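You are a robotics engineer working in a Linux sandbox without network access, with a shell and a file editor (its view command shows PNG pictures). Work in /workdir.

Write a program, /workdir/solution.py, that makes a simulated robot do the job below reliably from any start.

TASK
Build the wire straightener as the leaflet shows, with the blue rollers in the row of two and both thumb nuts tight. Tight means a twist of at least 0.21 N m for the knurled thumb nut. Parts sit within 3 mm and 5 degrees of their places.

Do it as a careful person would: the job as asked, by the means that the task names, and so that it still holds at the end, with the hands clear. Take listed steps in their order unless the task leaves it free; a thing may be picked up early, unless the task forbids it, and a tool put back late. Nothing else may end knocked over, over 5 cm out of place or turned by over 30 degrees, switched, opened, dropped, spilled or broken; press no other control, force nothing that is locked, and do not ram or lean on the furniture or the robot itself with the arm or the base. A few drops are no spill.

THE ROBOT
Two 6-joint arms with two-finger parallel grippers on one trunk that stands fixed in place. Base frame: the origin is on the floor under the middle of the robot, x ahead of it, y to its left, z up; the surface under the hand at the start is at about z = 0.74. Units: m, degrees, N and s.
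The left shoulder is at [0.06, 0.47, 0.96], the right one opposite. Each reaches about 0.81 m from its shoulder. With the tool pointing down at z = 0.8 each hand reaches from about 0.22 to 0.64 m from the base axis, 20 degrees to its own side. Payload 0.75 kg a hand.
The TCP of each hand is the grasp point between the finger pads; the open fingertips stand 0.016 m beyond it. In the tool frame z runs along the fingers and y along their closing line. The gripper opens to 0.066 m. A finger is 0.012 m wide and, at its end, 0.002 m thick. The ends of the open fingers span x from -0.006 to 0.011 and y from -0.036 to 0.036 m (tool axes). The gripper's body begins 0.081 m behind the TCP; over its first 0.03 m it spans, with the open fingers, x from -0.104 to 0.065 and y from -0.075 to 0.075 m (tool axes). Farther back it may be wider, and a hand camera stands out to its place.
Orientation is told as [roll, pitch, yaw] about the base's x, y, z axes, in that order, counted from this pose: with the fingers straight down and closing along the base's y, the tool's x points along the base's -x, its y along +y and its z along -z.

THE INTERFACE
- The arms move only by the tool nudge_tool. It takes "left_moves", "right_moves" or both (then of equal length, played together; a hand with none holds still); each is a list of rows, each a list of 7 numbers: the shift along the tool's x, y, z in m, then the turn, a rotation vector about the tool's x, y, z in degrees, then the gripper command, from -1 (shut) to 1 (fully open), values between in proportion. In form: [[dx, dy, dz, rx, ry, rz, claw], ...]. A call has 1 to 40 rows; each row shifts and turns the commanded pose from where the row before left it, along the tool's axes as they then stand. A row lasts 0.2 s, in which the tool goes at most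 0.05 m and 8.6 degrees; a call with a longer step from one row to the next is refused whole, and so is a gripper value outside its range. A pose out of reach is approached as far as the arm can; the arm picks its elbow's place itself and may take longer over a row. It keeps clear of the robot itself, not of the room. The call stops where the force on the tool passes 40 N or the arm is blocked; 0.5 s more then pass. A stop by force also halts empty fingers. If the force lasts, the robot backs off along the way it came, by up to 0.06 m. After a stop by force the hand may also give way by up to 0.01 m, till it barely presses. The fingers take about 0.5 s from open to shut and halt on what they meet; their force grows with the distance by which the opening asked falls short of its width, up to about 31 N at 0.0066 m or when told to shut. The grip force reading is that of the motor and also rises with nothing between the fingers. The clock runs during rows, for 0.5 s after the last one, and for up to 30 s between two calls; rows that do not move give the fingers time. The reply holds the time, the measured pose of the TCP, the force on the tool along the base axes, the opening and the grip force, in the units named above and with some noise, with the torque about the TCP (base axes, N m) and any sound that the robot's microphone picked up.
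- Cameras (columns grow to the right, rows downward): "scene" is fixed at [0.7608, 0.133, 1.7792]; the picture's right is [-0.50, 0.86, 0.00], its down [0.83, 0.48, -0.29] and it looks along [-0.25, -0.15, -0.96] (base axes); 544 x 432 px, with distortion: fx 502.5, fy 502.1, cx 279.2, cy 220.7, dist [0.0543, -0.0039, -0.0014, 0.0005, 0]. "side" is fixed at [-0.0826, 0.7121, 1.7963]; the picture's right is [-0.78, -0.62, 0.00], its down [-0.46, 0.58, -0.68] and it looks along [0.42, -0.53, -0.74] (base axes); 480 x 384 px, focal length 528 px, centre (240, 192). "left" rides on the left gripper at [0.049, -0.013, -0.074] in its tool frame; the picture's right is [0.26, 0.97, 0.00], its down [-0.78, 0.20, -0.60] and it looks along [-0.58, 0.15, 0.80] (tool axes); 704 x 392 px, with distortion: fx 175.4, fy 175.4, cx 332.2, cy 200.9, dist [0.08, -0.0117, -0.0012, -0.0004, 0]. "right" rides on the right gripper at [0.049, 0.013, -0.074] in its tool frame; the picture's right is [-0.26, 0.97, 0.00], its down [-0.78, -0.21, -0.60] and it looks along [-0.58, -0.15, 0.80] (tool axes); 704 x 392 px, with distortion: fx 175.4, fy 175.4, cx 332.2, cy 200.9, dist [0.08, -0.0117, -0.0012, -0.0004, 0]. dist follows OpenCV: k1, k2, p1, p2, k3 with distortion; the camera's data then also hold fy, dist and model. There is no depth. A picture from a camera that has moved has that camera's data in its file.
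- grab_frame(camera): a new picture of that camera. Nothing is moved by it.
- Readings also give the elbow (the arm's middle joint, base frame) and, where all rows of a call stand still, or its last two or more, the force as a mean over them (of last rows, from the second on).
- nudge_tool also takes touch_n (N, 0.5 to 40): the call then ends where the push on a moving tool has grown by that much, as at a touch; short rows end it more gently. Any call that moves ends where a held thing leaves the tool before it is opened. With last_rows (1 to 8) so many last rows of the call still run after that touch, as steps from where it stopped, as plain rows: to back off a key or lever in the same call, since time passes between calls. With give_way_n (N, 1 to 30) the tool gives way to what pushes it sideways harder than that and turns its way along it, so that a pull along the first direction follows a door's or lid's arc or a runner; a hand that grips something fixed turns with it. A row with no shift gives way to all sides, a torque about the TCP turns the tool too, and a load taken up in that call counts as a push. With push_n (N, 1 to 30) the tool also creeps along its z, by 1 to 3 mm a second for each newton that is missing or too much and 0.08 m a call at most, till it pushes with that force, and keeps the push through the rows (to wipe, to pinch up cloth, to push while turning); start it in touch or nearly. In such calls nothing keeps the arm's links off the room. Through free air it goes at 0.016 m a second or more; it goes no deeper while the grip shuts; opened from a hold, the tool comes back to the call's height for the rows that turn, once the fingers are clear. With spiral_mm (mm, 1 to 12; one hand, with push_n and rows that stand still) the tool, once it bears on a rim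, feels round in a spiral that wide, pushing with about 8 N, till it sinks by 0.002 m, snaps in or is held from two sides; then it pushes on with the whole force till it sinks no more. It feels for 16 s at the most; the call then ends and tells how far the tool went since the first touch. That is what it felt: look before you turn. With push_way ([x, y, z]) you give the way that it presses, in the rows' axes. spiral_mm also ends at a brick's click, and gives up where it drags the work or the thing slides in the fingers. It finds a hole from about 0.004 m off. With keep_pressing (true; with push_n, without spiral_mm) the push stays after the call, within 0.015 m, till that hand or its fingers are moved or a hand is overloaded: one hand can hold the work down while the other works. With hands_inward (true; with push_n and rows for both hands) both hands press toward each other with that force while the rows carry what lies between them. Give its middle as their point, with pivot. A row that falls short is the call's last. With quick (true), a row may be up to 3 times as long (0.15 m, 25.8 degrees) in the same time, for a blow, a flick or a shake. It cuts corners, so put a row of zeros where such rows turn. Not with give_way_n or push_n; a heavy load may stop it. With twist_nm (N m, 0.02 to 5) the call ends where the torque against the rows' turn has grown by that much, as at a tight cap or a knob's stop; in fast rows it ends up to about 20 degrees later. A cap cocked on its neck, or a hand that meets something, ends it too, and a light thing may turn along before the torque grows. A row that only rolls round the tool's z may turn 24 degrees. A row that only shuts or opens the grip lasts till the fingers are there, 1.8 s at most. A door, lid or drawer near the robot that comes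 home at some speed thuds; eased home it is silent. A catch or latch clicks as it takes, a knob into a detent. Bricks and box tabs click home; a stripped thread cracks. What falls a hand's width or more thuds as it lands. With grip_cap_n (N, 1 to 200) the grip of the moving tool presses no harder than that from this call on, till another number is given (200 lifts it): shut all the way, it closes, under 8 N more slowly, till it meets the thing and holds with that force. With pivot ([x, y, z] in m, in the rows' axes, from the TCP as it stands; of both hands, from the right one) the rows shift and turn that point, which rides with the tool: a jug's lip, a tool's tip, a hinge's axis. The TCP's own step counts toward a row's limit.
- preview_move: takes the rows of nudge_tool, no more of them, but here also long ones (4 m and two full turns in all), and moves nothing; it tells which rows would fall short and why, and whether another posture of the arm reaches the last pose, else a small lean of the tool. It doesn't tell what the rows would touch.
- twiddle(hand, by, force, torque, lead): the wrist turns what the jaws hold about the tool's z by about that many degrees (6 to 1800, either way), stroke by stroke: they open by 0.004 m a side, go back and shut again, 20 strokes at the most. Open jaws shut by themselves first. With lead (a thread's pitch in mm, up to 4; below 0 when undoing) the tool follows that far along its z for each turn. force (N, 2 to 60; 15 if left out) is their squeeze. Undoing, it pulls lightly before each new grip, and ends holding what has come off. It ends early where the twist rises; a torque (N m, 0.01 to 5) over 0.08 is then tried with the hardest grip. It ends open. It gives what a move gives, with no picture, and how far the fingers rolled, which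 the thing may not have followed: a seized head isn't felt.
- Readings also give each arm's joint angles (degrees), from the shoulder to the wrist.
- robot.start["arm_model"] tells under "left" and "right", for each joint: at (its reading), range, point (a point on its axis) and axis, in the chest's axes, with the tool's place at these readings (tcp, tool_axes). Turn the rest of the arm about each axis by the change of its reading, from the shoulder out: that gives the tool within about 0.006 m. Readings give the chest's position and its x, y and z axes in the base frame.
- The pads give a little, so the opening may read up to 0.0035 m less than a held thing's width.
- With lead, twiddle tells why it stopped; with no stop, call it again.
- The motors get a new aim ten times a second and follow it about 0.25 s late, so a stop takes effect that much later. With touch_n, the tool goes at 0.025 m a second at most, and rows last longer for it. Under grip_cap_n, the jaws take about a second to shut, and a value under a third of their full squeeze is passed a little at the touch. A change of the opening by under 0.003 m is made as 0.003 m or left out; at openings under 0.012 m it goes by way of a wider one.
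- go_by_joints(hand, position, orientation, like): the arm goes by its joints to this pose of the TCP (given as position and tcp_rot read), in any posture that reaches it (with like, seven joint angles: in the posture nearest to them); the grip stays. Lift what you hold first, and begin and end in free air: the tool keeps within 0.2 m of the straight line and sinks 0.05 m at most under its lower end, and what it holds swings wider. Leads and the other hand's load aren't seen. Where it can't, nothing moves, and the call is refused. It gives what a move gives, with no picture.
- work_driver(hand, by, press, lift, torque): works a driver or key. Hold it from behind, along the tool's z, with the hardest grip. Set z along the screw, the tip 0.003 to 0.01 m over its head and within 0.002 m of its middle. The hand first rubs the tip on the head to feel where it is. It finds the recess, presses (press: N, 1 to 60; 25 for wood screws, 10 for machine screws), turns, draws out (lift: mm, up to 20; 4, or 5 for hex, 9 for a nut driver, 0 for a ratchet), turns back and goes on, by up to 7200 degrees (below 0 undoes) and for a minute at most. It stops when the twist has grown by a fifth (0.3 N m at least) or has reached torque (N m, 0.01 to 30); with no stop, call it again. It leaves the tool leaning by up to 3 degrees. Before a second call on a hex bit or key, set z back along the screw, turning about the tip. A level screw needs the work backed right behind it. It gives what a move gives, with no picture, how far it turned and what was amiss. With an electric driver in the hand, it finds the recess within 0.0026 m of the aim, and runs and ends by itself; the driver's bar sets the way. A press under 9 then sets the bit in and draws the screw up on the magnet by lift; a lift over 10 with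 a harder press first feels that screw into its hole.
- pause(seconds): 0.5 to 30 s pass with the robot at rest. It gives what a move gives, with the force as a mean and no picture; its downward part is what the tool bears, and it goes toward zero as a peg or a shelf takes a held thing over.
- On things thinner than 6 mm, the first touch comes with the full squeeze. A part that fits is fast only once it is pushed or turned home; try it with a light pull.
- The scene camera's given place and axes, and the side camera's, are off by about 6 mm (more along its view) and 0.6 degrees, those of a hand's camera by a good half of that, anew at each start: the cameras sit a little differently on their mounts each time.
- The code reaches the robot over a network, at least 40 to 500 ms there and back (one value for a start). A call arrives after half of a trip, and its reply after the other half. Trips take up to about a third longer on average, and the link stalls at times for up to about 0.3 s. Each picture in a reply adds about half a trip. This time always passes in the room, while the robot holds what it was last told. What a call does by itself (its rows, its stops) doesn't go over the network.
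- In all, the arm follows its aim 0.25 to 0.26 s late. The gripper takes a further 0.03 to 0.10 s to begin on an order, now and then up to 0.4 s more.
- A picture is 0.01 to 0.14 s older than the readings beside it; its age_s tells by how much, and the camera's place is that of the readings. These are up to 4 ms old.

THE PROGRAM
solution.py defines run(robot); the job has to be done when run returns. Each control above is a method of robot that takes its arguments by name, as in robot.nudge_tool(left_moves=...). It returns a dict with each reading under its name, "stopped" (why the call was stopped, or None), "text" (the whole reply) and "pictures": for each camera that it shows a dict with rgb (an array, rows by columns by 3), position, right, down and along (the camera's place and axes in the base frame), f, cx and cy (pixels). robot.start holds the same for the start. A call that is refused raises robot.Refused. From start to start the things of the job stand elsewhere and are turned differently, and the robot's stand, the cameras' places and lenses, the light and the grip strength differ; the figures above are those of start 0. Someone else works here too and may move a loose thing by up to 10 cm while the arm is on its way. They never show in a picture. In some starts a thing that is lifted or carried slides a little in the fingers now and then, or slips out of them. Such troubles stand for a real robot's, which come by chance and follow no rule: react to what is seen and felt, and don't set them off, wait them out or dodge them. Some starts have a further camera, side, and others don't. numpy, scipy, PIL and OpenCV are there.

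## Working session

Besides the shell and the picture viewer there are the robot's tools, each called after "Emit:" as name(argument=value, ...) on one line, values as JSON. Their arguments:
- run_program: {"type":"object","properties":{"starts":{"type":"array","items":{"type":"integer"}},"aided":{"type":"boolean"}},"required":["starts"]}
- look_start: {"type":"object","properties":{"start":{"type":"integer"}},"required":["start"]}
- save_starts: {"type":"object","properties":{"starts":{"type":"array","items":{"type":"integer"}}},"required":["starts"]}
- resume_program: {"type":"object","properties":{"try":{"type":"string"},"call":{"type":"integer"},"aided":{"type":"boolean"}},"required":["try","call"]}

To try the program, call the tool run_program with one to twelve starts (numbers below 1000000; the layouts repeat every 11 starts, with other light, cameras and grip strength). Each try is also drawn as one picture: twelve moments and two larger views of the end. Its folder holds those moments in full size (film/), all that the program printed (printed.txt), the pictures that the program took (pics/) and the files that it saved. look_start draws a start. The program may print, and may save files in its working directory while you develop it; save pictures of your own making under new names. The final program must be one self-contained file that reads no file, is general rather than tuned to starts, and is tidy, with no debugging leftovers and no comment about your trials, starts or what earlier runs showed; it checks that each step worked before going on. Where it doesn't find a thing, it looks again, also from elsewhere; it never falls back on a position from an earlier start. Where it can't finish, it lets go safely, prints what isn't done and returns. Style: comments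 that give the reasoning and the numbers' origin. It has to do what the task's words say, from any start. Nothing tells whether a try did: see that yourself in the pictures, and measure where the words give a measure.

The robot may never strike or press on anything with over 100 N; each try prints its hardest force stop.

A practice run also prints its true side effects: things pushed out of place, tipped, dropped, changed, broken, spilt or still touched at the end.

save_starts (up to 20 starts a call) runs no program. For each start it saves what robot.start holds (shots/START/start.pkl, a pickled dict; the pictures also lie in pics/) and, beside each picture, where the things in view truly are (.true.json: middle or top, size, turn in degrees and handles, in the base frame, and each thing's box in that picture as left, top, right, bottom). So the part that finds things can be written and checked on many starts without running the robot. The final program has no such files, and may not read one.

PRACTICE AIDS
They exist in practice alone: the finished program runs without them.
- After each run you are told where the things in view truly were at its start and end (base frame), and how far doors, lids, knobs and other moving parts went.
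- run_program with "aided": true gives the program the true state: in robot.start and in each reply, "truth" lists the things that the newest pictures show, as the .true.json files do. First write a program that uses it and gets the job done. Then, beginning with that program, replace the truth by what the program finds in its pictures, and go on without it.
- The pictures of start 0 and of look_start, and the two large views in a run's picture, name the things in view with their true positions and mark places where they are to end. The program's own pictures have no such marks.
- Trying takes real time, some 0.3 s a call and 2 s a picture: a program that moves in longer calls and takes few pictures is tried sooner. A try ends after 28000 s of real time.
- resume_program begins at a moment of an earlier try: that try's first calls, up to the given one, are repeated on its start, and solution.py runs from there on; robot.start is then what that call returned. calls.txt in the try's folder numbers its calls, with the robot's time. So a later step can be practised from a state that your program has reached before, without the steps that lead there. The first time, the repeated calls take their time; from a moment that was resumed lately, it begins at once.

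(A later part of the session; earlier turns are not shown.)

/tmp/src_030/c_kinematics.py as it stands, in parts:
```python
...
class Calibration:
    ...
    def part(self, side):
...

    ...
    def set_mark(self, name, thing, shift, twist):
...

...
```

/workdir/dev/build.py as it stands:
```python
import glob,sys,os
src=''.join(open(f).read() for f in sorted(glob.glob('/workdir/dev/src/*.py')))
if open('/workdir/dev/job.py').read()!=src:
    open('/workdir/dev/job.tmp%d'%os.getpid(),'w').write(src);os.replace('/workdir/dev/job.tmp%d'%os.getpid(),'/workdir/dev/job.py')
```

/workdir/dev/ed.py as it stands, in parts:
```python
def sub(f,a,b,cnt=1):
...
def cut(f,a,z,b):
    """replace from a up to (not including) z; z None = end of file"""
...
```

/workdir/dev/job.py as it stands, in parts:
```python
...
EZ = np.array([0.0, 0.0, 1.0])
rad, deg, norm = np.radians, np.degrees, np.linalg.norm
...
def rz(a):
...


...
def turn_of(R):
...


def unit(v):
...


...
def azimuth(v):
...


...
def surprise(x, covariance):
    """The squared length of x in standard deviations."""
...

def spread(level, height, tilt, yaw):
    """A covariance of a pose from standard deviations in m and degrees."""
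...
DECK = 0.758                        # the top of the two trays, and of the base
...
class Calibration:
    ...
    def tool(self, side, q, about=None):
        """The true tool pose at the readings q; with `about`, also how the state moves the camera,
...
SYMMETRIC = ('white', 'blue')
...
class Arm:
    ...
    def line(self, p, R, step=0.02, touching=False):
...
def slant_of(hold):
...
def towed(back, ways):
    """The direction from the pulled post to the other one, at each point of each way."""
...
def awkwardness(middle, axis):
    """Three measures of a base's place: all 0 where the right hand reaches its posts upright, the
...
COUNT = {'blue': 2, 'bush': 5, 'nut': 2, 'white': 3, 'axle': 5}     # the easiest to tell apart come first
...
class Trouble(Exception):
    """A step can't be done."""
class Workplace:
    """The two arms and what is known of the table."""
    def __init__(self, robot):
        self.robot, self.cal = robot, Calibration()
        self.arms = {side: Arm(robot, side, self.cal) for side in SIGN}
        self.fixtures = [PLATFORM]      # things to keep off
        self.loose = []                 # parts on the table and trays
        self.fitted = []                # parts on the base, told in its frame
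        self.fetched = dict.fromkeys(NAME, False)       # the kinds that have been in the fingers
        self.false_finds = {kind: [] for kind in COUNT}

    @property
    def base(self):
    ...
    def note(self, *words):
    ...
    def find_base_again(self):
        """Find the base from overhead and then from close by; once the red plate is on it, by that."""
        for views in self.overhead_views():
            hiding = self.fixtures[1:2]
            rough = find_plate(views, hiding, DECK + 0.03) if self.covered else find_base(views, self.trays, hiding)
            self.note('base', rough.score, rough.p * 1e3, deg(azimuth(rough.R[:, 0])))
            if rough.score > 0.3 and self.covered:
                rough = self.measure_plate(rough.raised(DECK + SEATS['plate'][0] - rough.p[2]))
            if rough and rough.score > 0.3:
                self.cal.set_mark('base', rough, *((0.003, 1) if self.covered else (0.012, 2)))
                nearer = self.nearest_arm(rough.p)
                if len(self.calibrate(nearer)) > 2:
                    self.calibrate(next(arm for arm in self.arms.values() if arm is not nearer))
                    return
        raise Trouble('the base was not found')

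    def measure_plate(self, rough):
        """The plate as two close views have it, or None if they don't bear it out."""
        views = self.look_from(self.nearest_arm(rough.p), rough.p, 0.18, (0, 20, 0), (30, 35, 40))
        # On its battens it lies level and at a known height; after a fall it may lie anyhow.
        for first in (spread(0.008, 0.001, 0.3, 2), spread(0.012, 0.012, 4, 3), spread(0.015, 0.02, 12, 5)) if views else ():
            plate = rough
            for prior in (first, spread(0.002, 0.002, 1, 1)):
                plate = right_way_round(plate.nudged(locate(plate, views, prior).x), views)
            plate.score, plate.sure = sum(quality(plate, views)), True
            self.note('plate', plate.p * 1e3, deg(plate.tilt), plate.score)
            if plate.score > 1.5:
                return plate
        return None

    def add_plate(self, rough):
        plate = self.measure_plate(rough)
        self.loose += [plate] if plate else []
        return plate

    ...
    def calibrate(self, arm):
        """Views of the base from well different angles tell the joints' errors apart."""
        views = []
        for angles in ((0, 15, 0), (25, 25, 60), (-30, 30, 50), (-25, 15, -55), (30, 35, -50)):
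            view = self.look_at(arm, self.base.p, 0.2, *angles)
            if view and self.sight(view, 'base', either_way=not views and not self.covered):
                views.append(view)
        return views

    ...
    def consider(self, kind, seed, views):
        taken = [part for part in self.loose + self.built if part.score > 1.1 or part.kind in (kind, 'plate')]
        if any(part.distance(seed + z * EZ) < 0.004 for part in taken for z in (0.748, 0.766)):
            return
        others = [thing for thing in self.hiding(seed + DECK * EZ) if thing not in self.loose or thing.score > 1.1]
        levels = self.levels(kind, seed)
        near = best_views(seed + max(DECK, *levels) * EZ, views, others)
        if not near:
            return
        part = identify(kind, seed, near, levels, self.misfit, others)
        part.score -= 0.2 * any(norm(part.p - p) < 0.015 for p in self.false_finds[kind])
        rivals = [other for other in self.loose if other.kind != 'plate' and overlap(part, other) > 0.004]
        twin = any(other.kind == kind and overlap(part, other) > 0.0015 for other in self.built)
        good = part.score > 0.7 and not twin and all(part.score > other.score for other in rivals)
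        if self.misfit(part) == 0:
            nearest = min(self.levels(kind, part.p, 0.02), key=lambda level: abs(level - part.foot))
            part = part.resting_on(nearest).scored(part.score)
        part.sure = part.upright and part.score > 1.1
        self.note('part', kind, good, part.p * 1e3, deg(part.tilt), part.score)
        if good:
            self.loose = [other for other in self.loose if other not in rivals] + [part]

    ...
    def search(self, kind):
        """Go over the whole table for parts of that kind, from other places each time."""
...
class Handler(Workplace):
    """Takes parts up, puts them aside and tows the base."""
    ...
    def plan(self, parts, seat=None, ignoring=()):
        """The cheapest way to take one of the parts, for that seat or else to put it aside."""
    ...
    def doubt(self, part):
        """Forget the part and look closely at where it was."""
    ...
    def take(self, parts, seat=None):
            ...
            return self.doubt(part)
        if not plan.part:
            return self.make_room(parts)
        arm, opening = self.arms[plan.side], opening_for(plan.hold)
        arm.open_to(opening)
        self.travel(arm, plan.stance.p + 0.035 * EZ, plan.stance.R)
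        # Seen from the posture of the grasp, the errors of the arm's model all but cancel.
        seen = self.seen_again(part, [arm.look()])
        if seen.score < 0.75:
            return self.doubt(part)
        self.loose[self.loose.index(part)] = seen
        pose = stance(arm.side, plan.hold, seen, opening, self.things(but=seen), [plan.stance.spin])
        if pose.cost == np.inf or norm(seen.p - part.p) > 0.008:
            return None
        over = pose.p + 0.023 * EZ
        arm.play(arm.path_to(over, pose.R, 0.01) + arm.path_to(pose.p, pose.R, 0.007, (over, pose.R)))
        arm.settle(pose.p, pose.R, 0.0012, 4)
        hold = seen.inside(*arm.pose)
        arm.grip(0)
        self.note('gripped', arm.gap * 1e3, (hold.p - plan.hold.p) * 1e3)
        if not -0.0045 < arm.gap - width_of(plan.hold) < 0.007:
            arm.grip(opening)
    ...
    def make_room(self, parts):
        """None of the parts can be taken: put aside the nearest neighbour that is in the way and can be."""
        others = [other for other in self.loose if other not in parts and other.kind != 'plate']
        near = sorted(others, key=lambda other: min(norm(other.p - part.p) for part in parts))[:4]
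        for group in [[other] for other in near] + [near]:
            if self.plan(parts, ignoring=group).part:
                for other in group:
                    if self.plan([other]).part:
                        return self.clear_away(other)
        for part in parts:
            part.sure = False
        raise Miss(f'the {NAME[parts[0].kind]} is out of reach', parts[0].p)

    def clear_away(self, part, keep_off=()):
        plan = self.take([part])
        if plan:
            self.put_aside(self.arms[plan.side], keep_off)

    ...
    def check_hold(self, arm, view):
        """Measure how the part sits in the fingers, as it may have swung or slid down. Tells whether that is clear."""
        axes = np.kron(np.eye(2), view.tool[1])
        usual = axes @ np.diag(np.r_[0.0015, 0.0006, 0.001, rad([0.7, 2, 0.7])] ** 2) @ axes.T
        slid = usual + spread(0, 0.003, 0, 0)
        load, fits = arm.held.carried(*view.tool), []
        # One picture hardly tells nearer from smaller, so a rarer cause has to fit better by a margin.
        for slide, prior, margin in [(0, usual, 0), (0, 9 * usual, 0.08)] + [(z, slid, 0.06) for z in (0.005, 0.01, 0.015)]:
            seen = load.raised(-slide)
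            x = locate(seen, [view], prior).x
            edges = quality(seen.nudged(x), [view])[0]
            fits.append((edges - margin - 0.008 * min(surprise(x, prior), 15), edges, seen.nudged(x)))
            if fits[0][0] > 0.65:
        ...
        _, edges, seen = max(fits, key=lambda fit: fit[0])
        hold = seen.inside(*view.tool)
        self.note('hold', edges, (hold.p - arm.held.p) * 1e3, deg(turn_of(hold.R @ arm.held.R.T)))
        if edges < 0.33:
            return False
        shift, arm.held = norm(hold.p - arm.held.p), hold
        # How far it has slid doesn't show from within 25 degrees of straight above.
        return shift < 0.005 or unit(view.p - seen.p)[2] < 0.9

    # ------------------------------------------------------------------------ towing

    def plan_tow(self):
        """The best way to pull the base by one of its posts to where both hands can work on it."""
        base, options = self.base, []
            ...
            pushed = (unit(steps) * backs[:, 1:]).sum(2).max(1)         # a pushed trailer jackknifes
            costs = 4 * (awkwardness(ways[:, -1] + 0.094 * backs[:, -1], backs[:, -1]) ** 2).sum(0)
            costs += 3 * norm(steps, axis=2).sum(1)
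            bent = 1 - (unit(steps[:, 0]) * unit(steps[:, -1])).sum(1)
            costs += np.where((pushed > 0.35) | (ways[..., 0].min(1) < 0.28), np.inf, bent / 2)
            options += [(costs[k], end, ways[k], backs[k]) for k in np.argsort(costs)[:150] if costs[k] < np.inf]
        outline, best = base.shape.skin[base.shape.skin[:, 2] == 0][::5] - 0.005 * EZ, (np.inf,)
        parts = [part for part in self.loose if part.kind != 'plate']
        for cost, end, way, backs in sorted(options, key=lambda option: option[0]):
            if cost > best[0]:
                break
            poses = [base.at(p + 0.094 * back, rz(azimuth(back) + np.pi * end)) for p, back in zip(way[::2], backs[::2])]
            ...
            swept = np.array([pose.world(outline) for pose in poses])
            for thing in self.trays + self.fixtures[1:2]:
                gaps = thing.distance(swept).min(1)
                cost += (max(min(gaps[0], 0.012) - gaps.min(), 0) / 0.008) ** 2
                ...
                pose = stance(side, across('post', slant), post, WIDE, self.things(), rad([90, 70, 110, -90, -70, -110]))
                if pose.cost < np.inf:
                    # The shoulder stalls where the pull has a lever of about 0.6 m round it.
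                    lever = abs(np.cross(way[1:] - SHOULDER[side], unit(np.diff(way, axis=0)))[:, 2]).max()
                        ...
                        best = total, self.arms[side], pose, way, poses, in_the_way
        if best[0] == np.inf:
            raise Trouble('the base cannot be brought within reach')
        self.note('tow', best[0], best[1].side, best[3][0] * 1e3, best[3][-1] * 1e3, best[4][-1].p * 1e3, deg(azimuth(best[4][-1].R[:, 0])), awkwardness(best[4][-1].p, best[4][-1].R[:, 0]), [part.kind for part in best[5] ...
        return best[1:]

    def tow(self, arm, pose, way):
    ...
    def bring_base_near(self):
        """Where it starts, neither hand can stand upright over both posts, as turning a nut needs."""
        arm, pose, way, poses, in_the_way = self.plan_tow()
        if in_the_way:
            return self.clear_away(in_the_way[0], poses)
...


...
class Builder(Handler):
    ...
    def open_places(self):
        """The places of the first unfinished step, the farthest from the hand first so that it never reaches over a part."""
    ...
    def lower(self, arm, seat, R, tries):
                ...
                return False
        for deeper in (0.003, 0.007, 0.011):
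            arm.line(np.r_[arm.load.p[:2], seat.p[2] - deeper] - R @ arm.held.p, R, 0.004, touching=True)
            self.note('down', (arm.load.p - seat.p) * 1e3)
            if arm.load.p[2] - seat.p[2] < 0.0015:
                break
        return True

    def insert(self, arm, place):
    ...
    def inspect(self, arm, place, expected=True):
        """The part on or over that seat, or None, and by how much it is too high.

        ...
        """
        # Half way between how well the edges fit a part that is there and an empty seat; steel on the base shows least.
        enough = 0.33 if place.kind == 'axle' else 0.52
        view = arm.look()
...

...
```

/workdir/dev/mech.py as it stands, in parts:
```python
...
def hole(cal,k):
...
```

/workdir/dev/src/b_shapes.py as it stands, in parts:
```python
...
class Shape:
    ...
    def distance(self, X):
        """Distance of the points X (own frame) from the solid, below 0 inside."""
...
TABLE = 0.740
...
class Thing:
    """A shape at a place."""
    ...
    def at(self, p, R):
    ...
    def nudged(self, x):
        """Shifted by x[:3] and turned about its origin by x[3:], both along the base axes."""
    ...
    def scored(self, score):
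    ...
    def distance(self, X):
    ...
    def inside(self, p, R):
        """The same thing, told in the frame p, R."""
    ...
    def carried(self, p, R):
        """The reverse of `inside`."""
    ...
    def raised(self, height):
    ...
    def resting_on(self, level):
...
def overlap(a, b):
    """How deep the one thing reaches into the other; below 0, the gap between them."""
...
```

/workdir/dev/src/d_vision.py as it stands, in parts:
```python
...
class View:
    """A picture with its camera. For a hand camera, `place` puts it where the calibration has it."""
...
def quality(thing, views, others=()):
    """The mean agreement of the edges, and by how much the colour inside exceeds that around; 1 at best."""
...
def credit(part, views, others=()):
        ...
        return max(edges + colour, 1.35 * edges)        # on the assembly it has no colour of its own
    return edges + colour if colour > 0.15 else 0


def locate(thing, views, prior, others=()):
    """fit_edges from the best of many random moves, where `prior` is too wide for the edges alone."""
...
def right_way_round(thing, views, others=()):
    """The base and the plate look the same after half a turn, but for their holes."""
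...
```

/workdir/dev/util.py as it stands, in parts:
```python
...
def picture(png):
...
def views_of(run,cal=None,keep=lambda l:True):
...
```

View /workdir/v/u5.png

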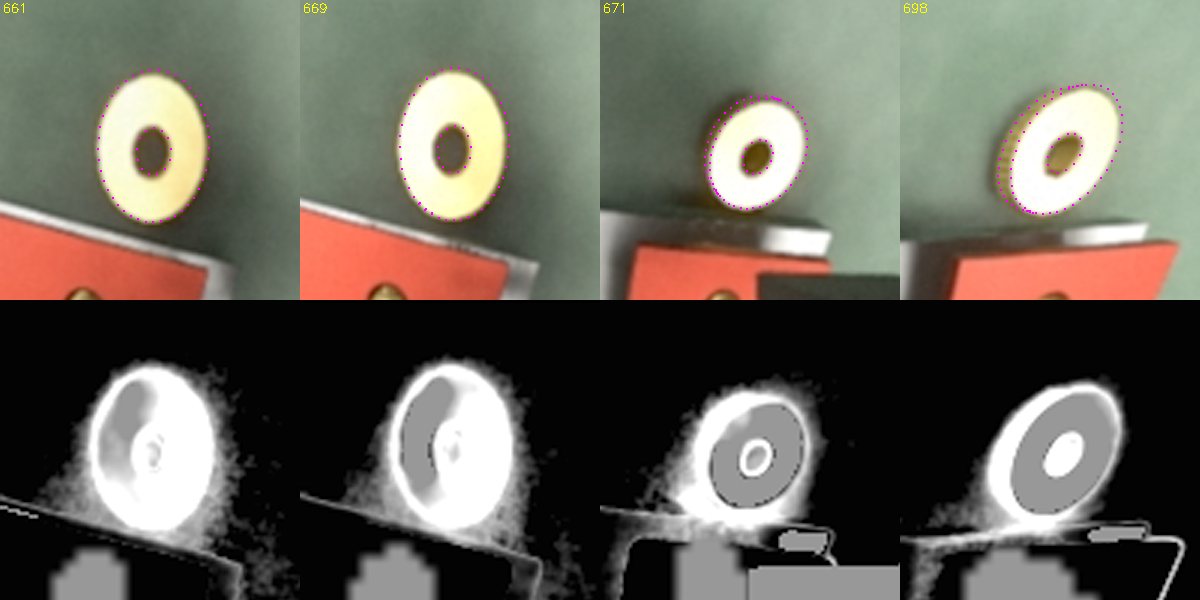

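```bash
cd /workdir/dev; cat > u6.py <<'E'
from util import *
for run in sorted(os.path.basename(p) for p in glob.glob('/workdir/runs/030_*')+glob.glob('/workdir/runs/027_*')):
  for view in views_of(run,keep=lambda l:l['held'] is not None and l['held'][0] in('axle','bush')):
    held=Thing(*view.logged['held'])
    axes = np.kron(np.eye(2), view.tool[1])
    usual = axes @ np.diag(np.r_[0.0015, 0.0006, 0.001, rad([0.7, 2, 0.7])] ** 2) @ axes.T
    slid = usual + spread(0, 0.003, 0, 0)
    load, fits = held.carried(*view.tool), []
    if unit(view.p - load.p)[2] < 0.9: continue
    for slide, prior, margin in [(0, usual, 0), (0, 9 * usual, 0.08)] + [(z, slid, 0.06) for z in (0.005, 0.01, 0.015)]:
        seen = load.raised(-slide)
        x = locate(seen, [view], prior).x
        edges = quality(seen.nudged(x), [view])[0]
        fits.append((edges - margin - 0.008 * min(surprise(x, prior), 15), edges, seen.nudged(x)))
    k=int(np.argmax([f[0] for f in fits]))
    if k or (fits[0][2].p-load.p)[2]**2>.0012**2: print(run,view.n,held.kind,'%.0f'%slant_of(held),k,' | '.join('%.2f %.2f %s'%(a,b,((s.p-load.p)*1e3).round(1)) for a,b,s in (fits[0],fits[k])))
E
time python3 u6.py
```

```text
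027_start69 346 bush -36 1 0.49 0.57 [-1.   0.1 -1. ] | 0.53 0.62 [ 1.2  0.1 -0.3]
027_start72 312 axle 0 4 0.27 0.32 [-1.5 -3.1 -0.7] | 0.33 0.40 [  0.4  -0.3 -14.5]
027_start72 314 axle -2 1 0.14 0.14 [-0.2  0.5 -0.3] | 0.33 0.47 [6.7 3.4 3.1]
027_start73 329 bush -36 0 0.62 0.63 [-0.2 -0.1  1.2] | 0.62 0.63 [-0.2 -0.1  1.2]
027_start74 214 axle -47 3 0.33 0.34 [-0.3  0.8 -0.1] | 0.38 0.45 [-0.4  0.7 -9.5]
027_start74 216 axle -46 0 0.54 0.60 [1.  2.3 2.4] | 0.54 0.60 [1.  2.3 2.4]
027_start74 337 bush -36 1 0.45 0.57 [ 1.7 -1.3  0. ] | 0.46 0.63 [ 0.8 -3.4 -5.5]
027_start74 390 bush -47 1 0.55 0.63 [ 0.6 -0.4 -0.8] | 0.55 0.65 [ 0.7 -0.4 -1.1]
027_start76 220 axle -47 1 0.53 0.60 [ 0.  -0.6 -0.4] | 0.54 0.63 [-0.3 -1.1 -1.4]
027_start78 197 axle -47 1 0.52 0.53 [-0.1  0.4 -0.2] | 0.53 0.63 [ 0.3 -1.9 -1.2]
027_start78 259 axle -47 1 0.59 0.69 [ 1.1 -0.8  0.9] | 0.59 0.69 [ 1.2 -0.8  0.7]
027_start78 357 bush -36 1 0.49 0.53 [-0.4 -0.2 -0.5] | 0.53 0.65 [ 0.3 -1.1 -1.9]
027_start78 359 bush -25 4 0.50 0.51 [0.7 0.3 0.3] | 0.51 0.57 [  0.4  -0.2 -16.1]
027_start78 465 bush -20 2 0.50 0.53 [-0.8 -0.7  1.2] | 0.50 0.58 [ 0.4 -1.2 -1.8]
030_start80 275 axle -125 0 0.34 0.39 [ 0.7  2.2 -1.3] | 0.34 0.39 [ 0.7  2.2 -1.3]
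030_start84 184 axle -47 2 0.38 0.42 [ 0.8  1.  -1.3] | 0.43 0.49 [-0.2  0.  -3.5]
030_start84 230 bush -36 0 0.57 0.58 [ 0.1 -0.1  1.4] | 0.57 0.58 [ 0.1 -0.1  1.4]
030_start84 279 bush -36 0 0.62 0.63 [ 0.  -0.2  1.2] | 0.62 0.63 [ 0.  -0.2  1.2]
030_start85 208 axle -47 2 0.52 0.52 [ 0.2  0.  -0.1] | 0.52 0.59 [ 0.  -0.8 -4.6]
030_start85 280 bush -36 1 0.45 0.48 [-0.2  0.3  1.8] | 0.46 0.61 [ 0.1 -1.6 -6.9]
030_start87 366 bush -36 0 0.58 0.60 [-0.4  0.1  1.3] | 0.58 0.60 [-0.4  0.1  1.3]
030_start89 200 axle -47 1 0.47 0.52 [ 0.6  0.9 -0.9] | 0.48 0.57 [ 0.1  0.8 -0. ]
030_start89 202 axle -41 2 0.35 0.41 [-1.1 -2.4  1. ] | 0.41 0.47 [-0.4 -0.4 -3.7]
real	0m8.628s
user	0m14.181s
sys	0m0.154s
```

```bash
cd /workdir/dev; cp -r src old/src_030; cat ed.py; cat > e1.py <<'E'
from ed import *
sub('d_','''    return edges + colour if colour > 0.15 else 0
''','''    # A glare takes the colour of a metal part; the two kinds of roller differ by nothing else.
    return edges + colour if colour > 0.15 or edges > 0.8 and part.kind not in SYMMETRIC else 0
''')
sub('g_','''        twin = any(other.kind == kind and overlap(part, other) > 0.0015 for other in self.built)
''','''        # From above, a fitted nut also passes for a loose one that lies on top of it.
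        twin = any(other.kind == kind and overlap(part, other) > (-0.005 if kind == 'nut' else 0.0015) for other in self.built)
''')
sub('g_','''            if rough and rough.score > 0.3:
                self.cal.set_mark(''','''            if rough and rough.score > 0.3:
                if rough.R[:, 0] @ self.base.R[:, 0] < 0:       # fitted parts hide the holes that tell its ends apart
                    rough = rough.at(rough.p, rough.R @ rz(np.pi))
                self.cal.set_mark(''')
sub('g_','either_way=not views and not self.covered','either_way=not views and not self.fitted')
cut('g_','''        # On its battens it lies level''','''    def add_plate''','''        others, best = [] if self.covered else [self.base] + self.built, rough.at(rough.p, rough.R).scored(0)
        # On its battens it lies level and at a known height; after a fall it lies flat on the table, or anyhow.
        guesses = [(rough, spread(0.008, 0.001, 0.3, 2)), (rough.resting_on(TABLE), spread(0.015, 0.002, 0.5, 3)),
                   (rough, spread(0.012, 0.012, 4, 3)), (rough, spread(0.015, 0.02, 12, 5))]
        for plate, first in guesses if views else ():
            for prior in (first, spread(0.002, 0.002, 1, 1)):
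                plate = right_way_round(plate.nudged(locate(plate, views, prior, others).x), views, others)
            plate.score, plate.sure = sum(quality(plate, views, others)), True
            self.note('plate', plate.p * 1e3, deg(plate.tilt), plate.score)
            best = max(best, plate, key=lambda plate: plate.score)
            if best.score > 1.75:
                break
        return best if best.score > 1.5 else None

''')
sub('h_','''        hold = seen.inside(*view.tool)
        self.note('hold', edges, (hold.p - arm.held.p) * 1e3, deg(turn_of(hold.R @ arm.held.R.T)))
        if edges < 0.33:
            return False
        shift, arm.held = norm(hold.p - arm.held.p), hold
        # How far it has slid doesn't show from within 25 degrees of straight above.
        return shift < 0.005 or unit(view.p - seen.p)[2] < 0.9
''','''        self.note('hold', edges, (seen.p - load.p) @ view.tool[1] * 1e3, deg(turn_of(seen.R @ load.R.T) @ view.tool[1]))
        if edges < 0.33:
            return False
        # How far it has slid doesn't show from within 25 degrees of straight above: a slight slide is then left out.
        ray, shift = unit(view.p - seen.p), seen.p - load.p
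        from_above, slight = ray[2] > 0.9, norm(shift) < 0.005
        if from_above and slight:
            seen = seen.at(seen.p - ray * shift[2] / ray[2], seen.R)
        arm.held = seen.inside(*view.tool)
        return slight or not from_above
''')
sub('h_','''        for deeper in (0.003, 0.007, 0.011):
            arm.line(np.r_[arm.load.p[:2], seat.p[2] - deeper] - R @ arm.held.p, R, 0.004, touching=True)
            self.note('down', (arm.load.p - seat.p) * 1e3)
            if arm.load.p[2] - seat.p[2] < 0.0015:
                break
        return True
''','''        over = arm.load.p[:2]
        for deeper in (0.003, 0.007, 0.011):
            arm.line(np.r_[over, seat.p[2] - deeper] - R @ arm.held.p, R, 0.004, touching=True)
            off = arm.load.p - seat.p
            self.note('down', off * 1e3)
            if off[2] < 0.0015:
                break
        # A part on its pin drops the rest of the way; an axle that stays high and skids aside is not in its hole.
        return seat.kind != 'axle' or off[2] < 0.0025 or norm(off[:2]) < 0.004
''')
sub('h_','''        # Half way between how well the edges fit a part that is there and an empty seat; steel on the base shows least.
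        enough = 0.33 if''','''        # Half way between how well the edges fit a part on the seat and one beside it; steel on the base shows least.
        enough = 0.43 if''')
sub('h_','''        if seen.score < 0.75:
            return self.doubt(part)
''','''        if seen.score < 0.75:
            if all(norm(part.p - p) > 0.004 for p in self.doubted):
                self.doubted.append(part.p)
                return self.doubt(part)
            seen = part                 # a look from three sides has borne it out since
''')
sub('g_','''        self.false_finds = {kind: [] for kind in COUNT}
''','''        self.false_finds = {kind: [] for kind in COUNT}
        self.doubted = []               # where a part did not show just before a grasp
''')
sub('h_','''        """None of the parts can be taken: put aside the nearest neighbour that is in the way and can be."""''',
'''        """None of the parts can be taken: put aside a neighbour that is in the way, or draw the base off."""''')
sub('h_','''        for part in parts:
            part.sure = False
        raise Miss''','''        for part in parts:
            part.sure = False
        beside = [part for part in parts if 0.002 < self.base.distance(np.r_[part.p[:2], 0.75]) < 0.05]
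        towing = beside and self.plan_tow(beside[0])
        if towing:
            self.tow(*towing[:3])
            return self.find_base_again()
        raise Miss''')
sub('h_','''    def plan_tow(self):
        """The best way to pull the base by one of its posts to where both hands can work on it."""''',
'''    def plan_tow(self, away_from=None):
        """The best way, if any, to pull the base by one of its posts to where both hands can work on it.

        It ends a finger's room farther from the part `away_from`.
        """''')
sub('h_','''            costs = 4 * (awkwardness(ways[:, -1] + 0.094 * backs[:, -1], backs[:, -1]) ** 2).sum(0)
            costs += 3 * norm(steps, axis=2).sum(1)
''','''            middles = ways[:, -1] + 0.094 * backs[:, -1]
            costs = 4 * (awkwardness(middles, backs[:, -1]) ** 2).sum(0) + 3 * norm(steps, axis=2).sum(1)
            if away_from:
                spot = np.r_[away_from.p[:2], 0.75]
                own = [((spot - middles) * axis).sum(1) for axis in (backs[:, -1], np.cross(EZ, backs[:, -1]), EZ)]
                costs[base.shape.distance(np.transpose(own)) < base.distance(spot) + 0.025] = np.inf
''')
sub('h_','''[::5] - 0.005 * EZ, (np.inf,)
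        parts = [part for part in self.loose if part.kind != 'plate']
''','''[::5] - 0.012 * EZ, (np.inf,)
        parts = [part for part in self.loose if part.kind != 'plate']
''')
sub('h_','''            for thing in self.trays + self.fixtures[1:2]:
                gaps''','''            for thing in self.trays + self.fixtures[1:2] + [part for part in self.loose if part.kind == 'plate']:
                gaps''')
sub('h_','''        if best[0] == np.inf:
            raise Trouble('the base cannot be brought within reach')
        self.note('tow', ''','''        if best[0] < np.inf: self.note('tow', ''')
sub('h_','''[part.kind for part in best[5]])
        return best[1:]''','''[part.kind for part in best[5]])  # dev
        return best[1:]''')
sub('h_','''        arm, pose, way, poses, in_the_way = self.plan_tow()
''','''        towing = self.plan_tow()
        if not towing:
            raise Trouble('the base cannot be brought within reach')
        arm, pose, way, poses, in_the_way = towing
''')
E
python3 e1.py; python3 build.py; grep -n "def set_mark" -A12 src/c_kinematics.py; grep -n "def distance" -A16 src/b_shapes.py | head -30
```

```text
def sub(f,a,b,cnt=1):
    f='/workdir/dev/src/'+next(n for n in __import__('os').listdir('/workdir/dev/src') if n.startswith(f))
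    s=open(f).read(); assert a in s,(f,a[:80]); open(f,'w').write(s.replace(a,b,cnt))
def cut(f,a,z,b):
    """replace from a up to (not including) z; z None = end of file"""
    f='/workdir/dev/src/'+next(n for n in __import__('os').listdir('/workdir/dev/src') if n.startswith(f))
    s=open(f).read(); i=s.index(a); j=len(s) if z is None else s.index(z,i+1); open(f,'w').write(s[:i]+b+s[j:])
147:    def set_mark(self, name, thing, shift, twist):
148-        k = self.MARKS[name]
149-        self.x[k] = *thing.p[:2], azimuth(thing.R[:, 0])
150-        self.P[k], self.P[:, k] = 0, 0
151-        self.P[k, k] = np.diag([shift, shift, rad(twist)]) ** 2
152-
153-    def loosen(self, name, shift, twist):
154-        """The landmark may have been nudged by about that many metres and degrees."""
155-        k = self.MARKS[name]
156-        self.P[k, k] += np.diag([shift, shift, rad(twist)]) ** 2
157-
158-    def half_turn(self, name):
159-        self.x[self.MARKS[name].stop - 1] += np.pi
79:    def distance(self, X):
80-        """Distance of the points X (own frame) from the solid, below 0 inside."""
81-        nearest, (x, y, z) = np.inf, np.moveaxis(X, -1, 0)
82-        rounds = ((np.hypot(x - x0, y - y0) - r, np.maximum(foot - z, z - top)) for x0, y0, foot, top, r in self.rounds)
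83-        boxes = ((abs(x) - a, abs(y) - b, np.maximum(foot - z, z - top)) for a, b, foot, top in self.boxes)
84-        for beyond in map(np.array, itertools.chain(rounds, boxes)):
85-            nearest = np.minimum(nearest, np.sqrt((np.maximum(beyond, 0) ** 2).sum(0)) + np.minimum(beyond.max(0), 0))
86-        return nearest
87-
88-
89-def turned(steps, bore=None):
90-    """A lathe part about its middle, from (length, diameter) steps in mm, foot first."""
91-    heights = np.cumsum([0] + [length for length, _ in steps]) / 1000
92-    heights -= heights[-1] / 2
93-    rounds = [(0, 0, heights[k], heights[k + 1], d / 2000) for k, (_, d) in enumerate(steps)]
94-    return Shape(rounds, holes=[(0, 0, heights[0], heights[-1], bore / 2000)] if bore else [])
95-
--
157:    def distance(self, X):
158-        return self.shape.distance(self.own(X))
159-
160-    def near(self, X, margin):
161-        """Which of the points X lie within `margin` of the thing."""
162-        low, high = self.bounds
163-        near = ((X > low - margin) & (X < high + margin)).all(-1)
164-        near[near] = self.distance(X[near]) < margin
165-        return near
166-
167-    def depth(self, eye, rays):
168-        return self.shape.depth(self.own(eye), rays @ self.R)
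```

```bash
cd /workdir/dev; cat > u7.py <<'E'
from util import *
Workplace.note=lambda s,*a:print('   ',*map(devjob.fmt,a))
for run,cp,ns in (('030_start81',556,(560,562)),('030_start82',648,(652,654)),('030_start91',653,(657,659))):
    print(run);w=load(f'/workdir/runs/{run}/cp{cp}.pkl');w.robot=Off;w.doubted=[]
    F=[f for f in sorted(glob.glob(f'/workdir/runs/{run}/pics/*scene.png'),key=lambda f:int(os.path.basename(f).split('_')[0]))]
    print([os.path.basename(f) for f in F])
    V=views_of(run,w.cal,keep=lambda l:l['n'] in ns)
    k=int(os.path.basename(V[0].file).split('_')[0]);f=[f for f in F if int(os.path.basename(f).split('_')[0])<k][-1]
    w.overhead_views=lambda:iter([[View(picture(f))]]);w.look_from=lambda *a:V
    t=time.time();w.search('plate');print('t',time.time()-t)
    pl=w.loose[-1];print(w.base.p*1e3,deg(azimuth(w.base.R[:,0])),w.base.distance(np.r_[pl.p[:2],.75])*1e3,w.plan([pl]).cost)
    t=time.time();tw=w.plan_tow(pl);print('t',time.time()-t)
    w.cal.set_mark('base',tw[3][-1],.001,.1)
    p=w.plan([pl],w.open_places()[0].carried(w.base.p,w.base.R));print(' after',p.cost,p.side,p.direct,w.base.distance(np.r_[pl.p[:2],.75])*1e3)
w=load('/workdir/runs/030_start80/cp301.pkl');ax=[p for p in w.loose if p.kind=='axle'][0];w.robot=Off
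tw=w.plan_tow(ax);w.cal.set_mark('base',tw[3][-1],.001,.1);p=w.plan([ax],w.open_places()[0].carried(w.base.p,w.base.R));print(' after',p.cost,p.side,p.direct,w.base.distance(np.r_[ax.p[:2],.75])*1e3)
E
python3 u7.py
```

```text
030_start81
['000_scene.png', '004_scene.png', '137_scene.png', '190_scene.png', '581_scene.png', '608_scene.png', '689_scene.png']
    plate [ 395.4 -159.1  767.5] 1.66 1.39
    plate [ 418.1 -129.   745.4] 2.13 1.56
    plate [ 418.1 -128.9  745.4] 2.87 1.56
    plate [ 418.2 -128.9  745.3] 2.72 1.56
t 0.9962072372436523
[ 347.1 -108.4  758. ] -128.16147825299677 30.486375045521022 inf
    tow 0.90 left [405.2 -34.5 758. ] [285.  25. 758.] [286.6 -69.  758. ] -89 [0.1 0.2 0.1] []
t 0.06003570556640625
 after 2.541938653413689 right True 92.48110132713592
030_start82
['000_scene.png', '004_scene.png', '110_scene.png', '161_scene.png', '702_scene.png']
    plate [ 393.2 -190.2  771.6] 3.92 1.41
    plate [ 412.6 -176.3  746.4] 1.58 1.89
t 0.5837886333465576
[ 383.  -113.1  758. ] 20.795709616557506 31.627891665946617 inf
    tow 2.02 right [ 295.1 -146.4  758. ] [285.  40. 758.] [364.3 -10.4 758. ] -32 [0.6 0.  0.1] []
t 0.11191201210021973
 after 1.1610374209086047 right True 79.15405168339711
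030_start91
['000_scene.png', '004_scene.png', '123_scene.png', '708_scene.png']
    plate [361.8 -51.  762. ] 4.49 1.58
    plate [367.9 -42.8 745.1] 0.59 1.89
t 0.6015362739562988
[ 370.8 -115.8  758. ] -161.026909541835 32.04475755853389 inf
    tow 6.27 right [459.7 -85.3 758. ] [ 465. -140.  758.] [ 371.1 -144.1  758. ] -177 [0.  1.2 0.4] []
t 0.037201642990112305
 after 1.3506354781829042 right True 63.38179297605356
    tow 1.14 right [ 281.9 -149.3  758. ] [285.  25. 758.] [364.8 -24.6 758. ] 148 [0.3 0.1 0.1] []
 after 16.361220386581287 right False 126.59529311640958
```

```bash
cd /workdir/dev; cat > e2.py <<'E'
from ed import *
sub('h_','''.sum(0) + 3 * norm(steps, axis=2).sum(1)
''','''.sum(0)
            costs += (15 if self.fitted else 3) * norm(steps, axis=2).sum(1)
''')
sub('h_','''        parts = [part for part in self.loose if part.kind != 'plate']
''','''        parts = [part for part in self.loose if part.kind != 'plate' or part.p[2] < DECK]
''')
sub('h_','''self.fixtures[1:2] + [part for part in self.loose if part.kind == 'plate']:''','''self.fixtures[1:2] + [away_from] * bool(away_from):''')
E
python3 e2.py; python3 u7.py | grep -v '^\[.0\|  plate'
```

```text
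030_start81
t 0.977841854095459
[ 347.1 -108.4  758. ] -128.16147825299677 30.486375045521022 inf
    tow 2.38 left [405.2 -34.5 758. ] [315.  10. 758.] [301.5 -83.  758. ] -98 [0.1 0.4 0.1] []
t 0.12269854545593262
 after 2.8287013053504184 right True 83.99763119710404
030_start82
t 0.5960361957550049
[ 383.  -113.1  758. ] 20.795709616557506 31.627891665946617 inf
    tow 4.13 right [ 295.1 -146.4  758. ] [285.  25. 758.] [367.4 -20.2 758. ] -29 [0.6 0.1 0.1] []
t 0.04091906547546387
 after 1.1393490258244863 right True 77.51361790444788
030_start91
t 0.632526159286499
[ 370.8 -115.8  758. ] -161.026909541835 32.04475755853389 inf
    tow 6.93 right [459.7 -85.3 758. ] [ 465. -140.  758.] [ 371.1 -144.1  758. ] -177 [0.  1.2 0.4] []
t 0.02364325523376465
 after 1.3506354781829042 right True 63.38179297605356
    tow 3.23 right [ 281.9 -149.3  758. ] [285.  25. 758.] [364.8 -24.6 758. ] 148 [0.3 0.1 0.1] []
 after 16.361220386581287 right False 126.59529311640958
```

```bash
cd /workdir/dev; cat > u8.py <<'E'
from util import *
import inspect,textwrap,job
src=textwrap.dedent(inspect.getsource(Handler.plan_tow)).replace("            if pose.cost < np.inf:\n","            if norm(way[-1]-way[0])<.1 and slant==0 and N.__setitem__(0,N[0]+1) is None and N[0]<14: print(c0,cost,end,way[-1]*1e3,side,pose.cost)\n            if pose.cost < np.inf:\n").replace("        if cost > best[0]:","        c0=cost\n        if cost > best[0]:")
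N=[0];exec(src);Handler.plan_tow=plan_tow
Workplace.note=lambda s,*a:print('   ',*map(devjob.fmt,a))
np.set_printoptions(precision=2)
w=load('/workdir/runs/030_start82/cp710.pkl');w.robot=Off
w.plan_tow([p for p in w.loose if p.kind=='plate'][0])
w=load('/workdir/runs/030_start80/cp301.pkl');w.robot=Off;N[0]=0
w.plan_tow([p for p in w.loose if p.kind=='axle'][0])
E
python3 u8.py
```

```text
    tow 4.12 right [ 295.03 -146.51  758.  ] [285.  25. 758.] [367.41 -20.21 758.  ] -29 [0.57 0.1  0.14] []
    tow 3.23 right [ 281.88 -149.31  758.  ] [285.  25. 758.] [364.83 -24.64 758.  ] 148 [0.31 0.15 0.14] []
```

```bash
cd /workdir/dev; cat > u9.py <<'E'
from util import *
np.set_printoptions(precision=3)
w=load('/workdir/runs/030_start82/cp710.pkl');w.robot=Off;pl=[p for p in w.loose if p.kind=='plate'][0];base=w.base
for post in w.posts:
  for g in ([.285,-.11],[.285,-.08],[.285,-.05],[.285,0],[.45,-.035],[.42,-.02],[.4,0]):
    g=np.r_[g,DECK];way=post.p+np.linspace(0,1,17)[:,None]*(g-post.p)
    if norm(g-post.p)>.15: continue
    b=towed(unit(base.p-post.p),way[None])[0];mid=g+.094*b[-1]
    print(post.p,g,(unit(np.diff(way,axis=0))*b[1:]).sum(1).max(),awkwardness(mid,b[-1]),base.at(mid,rz(azimuth(b[-1]))).distance(np.r_[pl.p[:2],.75]))
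E
python3 u9.py
```

```text
[ 0.295 -0.147  0.758] [ 0.285 -0.11   0.758] 0.08221485974207615 [0.702 0.614 0.143] 0.0482113759467391
[ 0.295 -0.147  0.758] [ 0.285 -0.08   0.758] 0.19022603215847264 [0.774 0.554 0.143] 0.0596396872424701
[ 0.295 -0.147  0.758] [ 0.285 -0.05   0.758] 0.22615433270208263 [0.761 0.471 0.143] 0.06887015692189613
[ 0.295 -0.147  0.758] [0.285 0.    0.758] 0.24504367671454896 [0.638 0.252 0.143] 0.07694127453831562
[ 0.471 -0.08   0.758] [ 0.45  -0.035  0.758] 0.055545184596786756 [1.164 0.377 0.   ] 0.05511728279099965
[ 0.471 -0.08   0.758] [ 0.42  -0.02   0.758] 0.3115863274494978 [0.955 0.321 0.143] 0.06911817174891491
[ 0.471 -0.08   0.758] [0.4   0.    0.758] 0.3237644935901336 [1.055 0.241 0.129] 0.07941357614300318
```

```bash
cd /workdir/dev; python3 - <<'E'
from ed import *
sub('h_','(15 if self.fitted else 3)','(30 if self.fitted else 3)')
E
python3 u7.py | grep 'tow\|after'; cd ../runs; for s in 83 86 87 88 90; do echo == $s; grep 'CHAOS\|MISS\|!!\|STOPPED\|aside\|nudged\| base ' 030_start$s/notes.txt | grep -v sight | cut -c1-130; tail -1 030_start$s/notes.txt | cut -c1-60; done
```

```text
    tow 3.35 left [405.2 -34.5 758. ] [360. -20. 758.] [ 321.4 -105.7  758. ] -114 [0.  0.6 0.2] []
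 after 8.094898072933754 right False 59.736087350544594
    tow 5.77 right [ 295.1 -146.4  758. ] [285. -80. 758.] [379. -79. 758.] 0.64 [0.8 0.6 0.1] []
 after 1.0677617603802327 right True 59.71865969056988
    tow 7.75 right [459.7 -85.3 758. ] [ 465. -140.  758.] [ 371.1 -144.1  758. ] -177 [0.  1.2 0.4] []
 after 1.3506354781829042 right True 63.38179297605356
    tow 5.30 right [ 281.9 -149.3  758. ] [285. -80. 758.] [378.9 -83.1 758. ] 178 [0.6 0.6 0.1] []
 after 16.361220386581287 right False 72.2618723854761
== 83
   !! 86 stopped in row 4 (right hand): the held thing left the tool; the commanded pose is now the measured one stopped in row 4 
90 t173 base 0.88 [475.  45. 758.] 56
   !! 130 stopped in row 4 (right hand): the held thing left the tool; the commanded pose is now the measured one stopped in row 4
134 t254 base 0.84 [346. -81. 758.] 44
353 t656 aside bush [338.4 214.7 749.6] 17.64 0.49 True
   CHAOS 518 plate of 8 6 [350.1 -81.5 813.5]
518 t966 MISS the top plate slipped out of the fingers [350.1 -81.5 813.5]
   !! 552 stopped in row 6 (right hand): the held thing left the tool; the commanded pose is now the measured one stopped in row 6
552 t1011 MISS the thumb nut slipped out of the fingers [ 481.8 -298.9  822.9]
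   !! 571 stopped in row 16 (right hand): the held thing left the tool; the commanded pose is now the measured one stopped in row 
571 t1037 MISS the thumb nut slipped out of the fingers [ 464.8 -159.4  822.6]
631 t1147 nudged [ 0.7 -1.7  0. ] -1.08
730 t1328 MISS the thumb nut is out of reach [ 440.6 -239.1  761. ]
759 t1374 aside nut [ 340.  -259.6  753.8] 88 1.63 True
775 t1411 aside nut [ 340.3 -262.3  747.3] 1.21 3.67 True
935 t1697 seated nut [0.2 0.3 1. ] 0.27 0.82 0.73
== 86
88 t165 aside blue [ 338.2 -291.2  747.8] 1.07 0.17 True
   !! 106 stopped in row 4 (right hand): the held thing left the tool; the commanded pose is now the measured one stopped in row 4
110 t200 base 0.77 [385. -36. 758.] 36
157 t288 base 0.78 [ 337. -117.  758.] 52
261 t484 aside axle [338.9 219.6 748. ] 101 0.23 True
   CHAOS 288 bush of 3 1 [ 339.6 -139.6  803.9]
288 t536 MISS the bush slipped out of the fingers [ 339.6 -139.6  803.9]
   CHAOS 526 plate hook -6.0 0 [ 351.7 -113.6  807. ]
526 t942 MISS the top plate slipped out of the fingers [ 351.7 -113.6  807. ]
   CHAOS 594 plate of 9 6 [ 388.6 -141.2  815. ]
594 t1023 MISS the top plate slipped out of the fingers [ 388.6 -141.2  815. ]
630 t1073 aside plate [ 371.1 -288.5  743. ] 1.07 1.75 False
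   CHAOS 667 nut of 32 8 [ 472.3 -232.2  823.3]
667 t1133 MISS the thumb nut slipped out of the fingers [ 472.3 -232.2  823.3]
   CHAOS 689 nut of 26 12 [ 428.4 -118.6  823.6]
689 t1161 MISS the thumb nut slipped out of the fingers [ 428.4 -118.6  823.6]
845 t1430 aside nut [ 337.7 -287.2  747.3] 4.30 3.95 True
855 t1452 nudged [-0.9  1.2  1.3] 0.71
1007 t1713 seated nut [0.1 0.  0.1] 0.21 0.82 0.67
== 87
   !! 96 stopped in row 4 (right hand): the held thing left the tool; the commanded pose is now the measured one stopped in row 4 
100 t188 base 0.68 [367. -84. 758.] 28
147 t276 base 0.68 [ 352. -108.  758.] 36
   !! 244 stopped in row 5 (left hand): the held thing left the tool; the commanded pose is now the measured one stopped in row 5 
244 t454 MISS the axle slipped out of the fingers [541.7 393.8 836.1]
271 t497 aside axle [339.9 218.3 748. ] 95 0.22 True
344 t630 aside axle [340.3 221.2 748. ] 98 0.83 True
473 t864 MISS the bush has slid in the fingers [395.5 -64.3 772. ]
477 t878 aside bush [339.5 220.7 749.6] 17.64 -0.72 True
   CHAOS 736 plate of 8 6 [ 359.7 -109.5  816.5]
736 t1321 MISS the top plate slipped out of the fingers [ 359.7 -109.5  816.5]
1291 t2289 seated nut [0.1 0.3 2.3] 0.71 0.86 0.78
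== 88
   !! 93 stopped in row 4 (right hand): the held thing left the tool; the commanded pose is now the measured one stopped in row 4 
97 t179 base 0.84 [397. -51. 758.] 56
143 t264 base 0.78 [304. -63. 758.] 112
   CHAOS 189 axle of 28 8 [583.6 171.3 837.8]
189 t353 MISS the axle slipped out of the fingers [583.6 171.3 837.8]
254 t461 aside axle [340.4 218.4 748. ] 99 0.43 True
   CHAOS 529 blue of 4 2 [285.9 -44.1 801.1]
529 t942 MISS the blue roller slipped out of the fingers [285.9 -44.1 801.1]
569 t1001 aside blue [ 339.4 -260.5  747.8] 0.14 1.26 True
   CHAOS 584 blue of 16 6 [ 385.3 -116.6  823.7]
584 t1027 MISS the blue roller slipped out of the fingers [ 385.3 -116.6  823.7]
   CHAOS 647 plate of 18 8 [ 450.8 -103.2  817.2]
647 t1125 MISS the top plate slipped out of the fingers [ 450.8 -103.2  817.2]
   CHAOS 676 plate of 8 7 [313.8 -62.1 815.9]
676 t1166 MISS the top plate slipped out of the fingers [313.8 -62.1 815.9]
969 t1676 seated nut [0.4 0.4 1.2] 0.49 0.81 0.76
== 90
85 t166 aside blue [ 340.8 -258.9  747.8] 0.30 0.77 True
   !! 103 stopped in row 3 (right hand): the held thing left the tool; the commanded pose is now the measured one stopped in row 3
107 t202 base 0.89 [388.  -9. 758.] 8.00
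   !! 147 stopped in row 4 (right hand): the held thing left the tool; the commanded pose is now the measured one stopped in row 4
151 t286 base 0.88 [367. -66. 758.] 36
   !! 186 stopped in row 4 (left hand): the arm was blocked; the commanded pose is now the measured one stops so far: 1 | stopped 
190 t362 base 0.87 [325. -42. 758.] 64
236 t449 base 0.86 [277. -45. 758.] 92
425 t794 aside bush [341.  221.3 749.6] 20 0.73 True
469 t876 aside bush [340.8 221.9 749.6] 19.71 2.59 True
517 t958 aside bush [343.  220.8 749.4] 98 1.64 True
   CHAOS 700 plate of 33 22 [374.1 -71.4 827.3]
700 t1283 MISS the top plate slipped out of the fingers [374.1 -71.4 827.3]
   CHAOS 726 plate of 18 12 [333.7 -57.1 819.5]
726 t1321 MISS the top plate slipped out of the fingers [333.7 -57.1 819.5]
1061 t1920 seated nut [0.7 0.4 1. ] 0.96 0.82 0.78
```

```bash
cd /workdir/runs; grep -v ' sight \|towing\|== cp\| part .* False' 030_start87/notes.txt | awk '/CHAOS 736/{f=1} f' | cut -c1-150 | awk '/stroke/{n++; if(n%4!=1) next} {print}' | head -70; echo; grep ' tow \| base ' 030_start90/notes.txt | grep -v sight
```

```text
   CHAOS 736 plate of 8 6 [ 359.7 -109.5  816.5]
736 t1321 MISS the top plate slipped out of the fingers [ 359.7 -109.5  816.5]
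742 t1332 plate [ 360.7 -109.7  787.6] 0.50 1.87
749 t1340 seated plate [0.4 0.5 2.3] 0.46 0.92 0.97
763 t1353 plan nut [ 481.  -424.7  765.3] 0.08 True 1.88 right -0.00 True
765 t1357 again nut [ 479.7 -424.6  765.6] [-1.2  0.1  0.2] 0.11 0.87 0.67
768 t1362 gripped 27 [-0.8  0.3 -0.6]
770 t1370 hold 0.75 [ 0.1 -0.2  0.4] [ 0.   0.7 -0. ]
770 t1370 hover [-4.1 -0.  -4.9] 0.08
775 t1379 peck 11.00 [ 0.3  0.1 13.4] [ 0.4 -0.4  7.6]
776 t1385 started [ 0.4 -1.1  6.2] [ 0.5 -0.2 10.8] 11.00 
780 t1390 seated nut [ 0.6 -0.5  9.2] 0.50 0.91 0.88
782 t1395 seated nut [0.5 0.3 7.9] 1.44 0.89 0.77
792 t1414 stroke {'twist_nm': 0.12} False 279 [-0.2  0.6  1.2] [ 1.9  1.8 -0.2] 27 0.06 22
825 t1478 stroke {'twist_nm': 0.12} False 279 [-0.   0.4  0.9] [1.5 1.7 0.7] 27 -0.01 23
860 t1544 stroke {'twist_nm': 0.23} False 29 [ 0.6  0.3 -0.3] [ 1.6  0.2 -0.4] 27 0.14 22
890 t1601 stroke {'twist_nm': 0.23} False 29 [-0.4 -0.   0.3] [ 0.1 -1.2  0.3] 27 0.15 22
921 t1652 stroke {} False 33 [ 0.3 -0.3  0.3] [-0.8 -1.9 -0. ] 27 0.15 22
940 t1679 seated nut [ 0.7 -0.7  0.7] 0.66 0.89 0.79
942 t1683 seated nut [0.4 0.3 1.3] 0.13 0.85 0.78
959 t1713 stroke {'twist_nm': 0.23} False 28 [-0.3 -0.   0.3] [-1.  -2.3  0. ] 27 0.24 22
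989 t1769 stroke {'twist_nm': 0.23} False 28 [-0.6 -0.2  0.8] [ 1.2 -0.8 -0. ] 27 0.21 22
1021 t1824 stroke {} False 34 [ 0.6 -0.1 -0.3] [-0.5 -1.5  0.2] 27 0.22 22
1044 t1857 seated nut [ 0.8 -0.3  0.9] 1.16 0.88 0.80
1046 t1861 seated nut [0.2 0.2 1.2] 0.31 0.84 0.76
1056 t1876 stroke {'twist_nm': 0.12} True 14.57 [0.6 0.4 0.2] [-0.7 -0.5 -0.3] 27 -0.10 22
1085 t1925 stroke {} False 33 [ 0.7 -0.  -0. ] [ 0.3 -1.  -0. ] 27 0.12 22
1110 t1961 seated nut [0.2 0.5 2.1] 0.51 0.83 0.79
1110 t1961 plan nut [ 472.6 -364.3  765.4] 0.40 True 1.87 right -0.00 True
1112 t1965 again nut [ 471.3 -363.9  765.1] [-1.3  0.4 -0.2] 0.39 0.90 0.62
1114 t1969 gripped 27 [-0.4 -0.8 -0.6]
1116 t1976 hold 0.66 [-0.  -0.1  0.4] [-0.2 -0.5 -0. ]
1116 t1976 hover [ 1.4  2.7 -1.3] 0.43
1121 t1985 peck 11.00 [ 0.4  0.6 13.9] [ 0.2 -0.3  6.8]
1122 t1991 started [ 0.5 -0.4  6.2] [ 0.7 -0.1 10.8] 5.37 
1126 t1997 seated nut [ 0.5 -0.4  8.6] 0.32 0.85 0.74
1128 t2003 seated nut [0.5 0.1 8.2] 0.63 0.92 0.88
1138 t2021 stroke {'twist_nm': 0.12} False 278 [ 1.8  0.9 -1.1] [ 0.  -0.5  0.8] 27 0.06 21
1166 t2083 stroke {'twist_nm': 0.12} False 278 [ 0.3  0.6 -0.1] [1.  1.  0.7] 27 0.06 22
1200 t2146 stroke {'twist_nm': 0.23} True 15.55 [0.2 0.6 1. ] [ 0.4 -0.5 -0.1] 26 -0.07 22
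1228 t2188 stroke {} False 33 [0.4 0.3 1.3] [ 1.2 -0.6 -0.2] 27 0.13 21
1232 t2193 seated nut [ 0.4 -0.5  2.1] 0.62 0.90 0.80
1234 t2196 seated nut [0.2 0.3 1. ] 0.18 0.83 0.76
1265 t2251 stroke {} False 34 [ 0.2 -0.3 -2. ] [ 0.3 -1.5  0.3] 27 0.15 22
1291 t2289 seated nut [0.1 0.3 2.3] 0.71 0.86 0.78

76 t115 tow 8.30 right [454.9  -3.  758. ] [ 285. -155.  758.] [356.3 -93.8 758. ] 41 [0.8 0.4 0.1] ['blue']
88 t171 tow 7.10 right [454.9  -3.  758. ] [ 285. -155.  758.] [356.3 -93.8 758. ] 41 [0.8 0.4 0.1] []
107 t202 base 0.89 [388.  -9. 758.] 8.00
128 t246 tow 6.66 right [298.6 -36.8 758. ] [ 285. -155.  758.] [358.  -95.8 758. ] 39 [0.8 0.4 0.1] []
151 t286 base 0.88 [367. -66. 758.] 36
172 t330 tow 1.87 left [445.4 -22.1 758. ] [285.  25. 758.] [282.3 -69.  758. ] 88 [0.1 0.2 0.3] []
190 t362 base 0.87 [325. -42. 758.] 64
211 t406 tow 1.18 left [364.8  29.1 758. ] [285.  40. 758.] [284.9 -54.  758. ] 90 [0.5 0.  0.1] []
236 t449 base 0.86 [277. -45. 758.] 92
```

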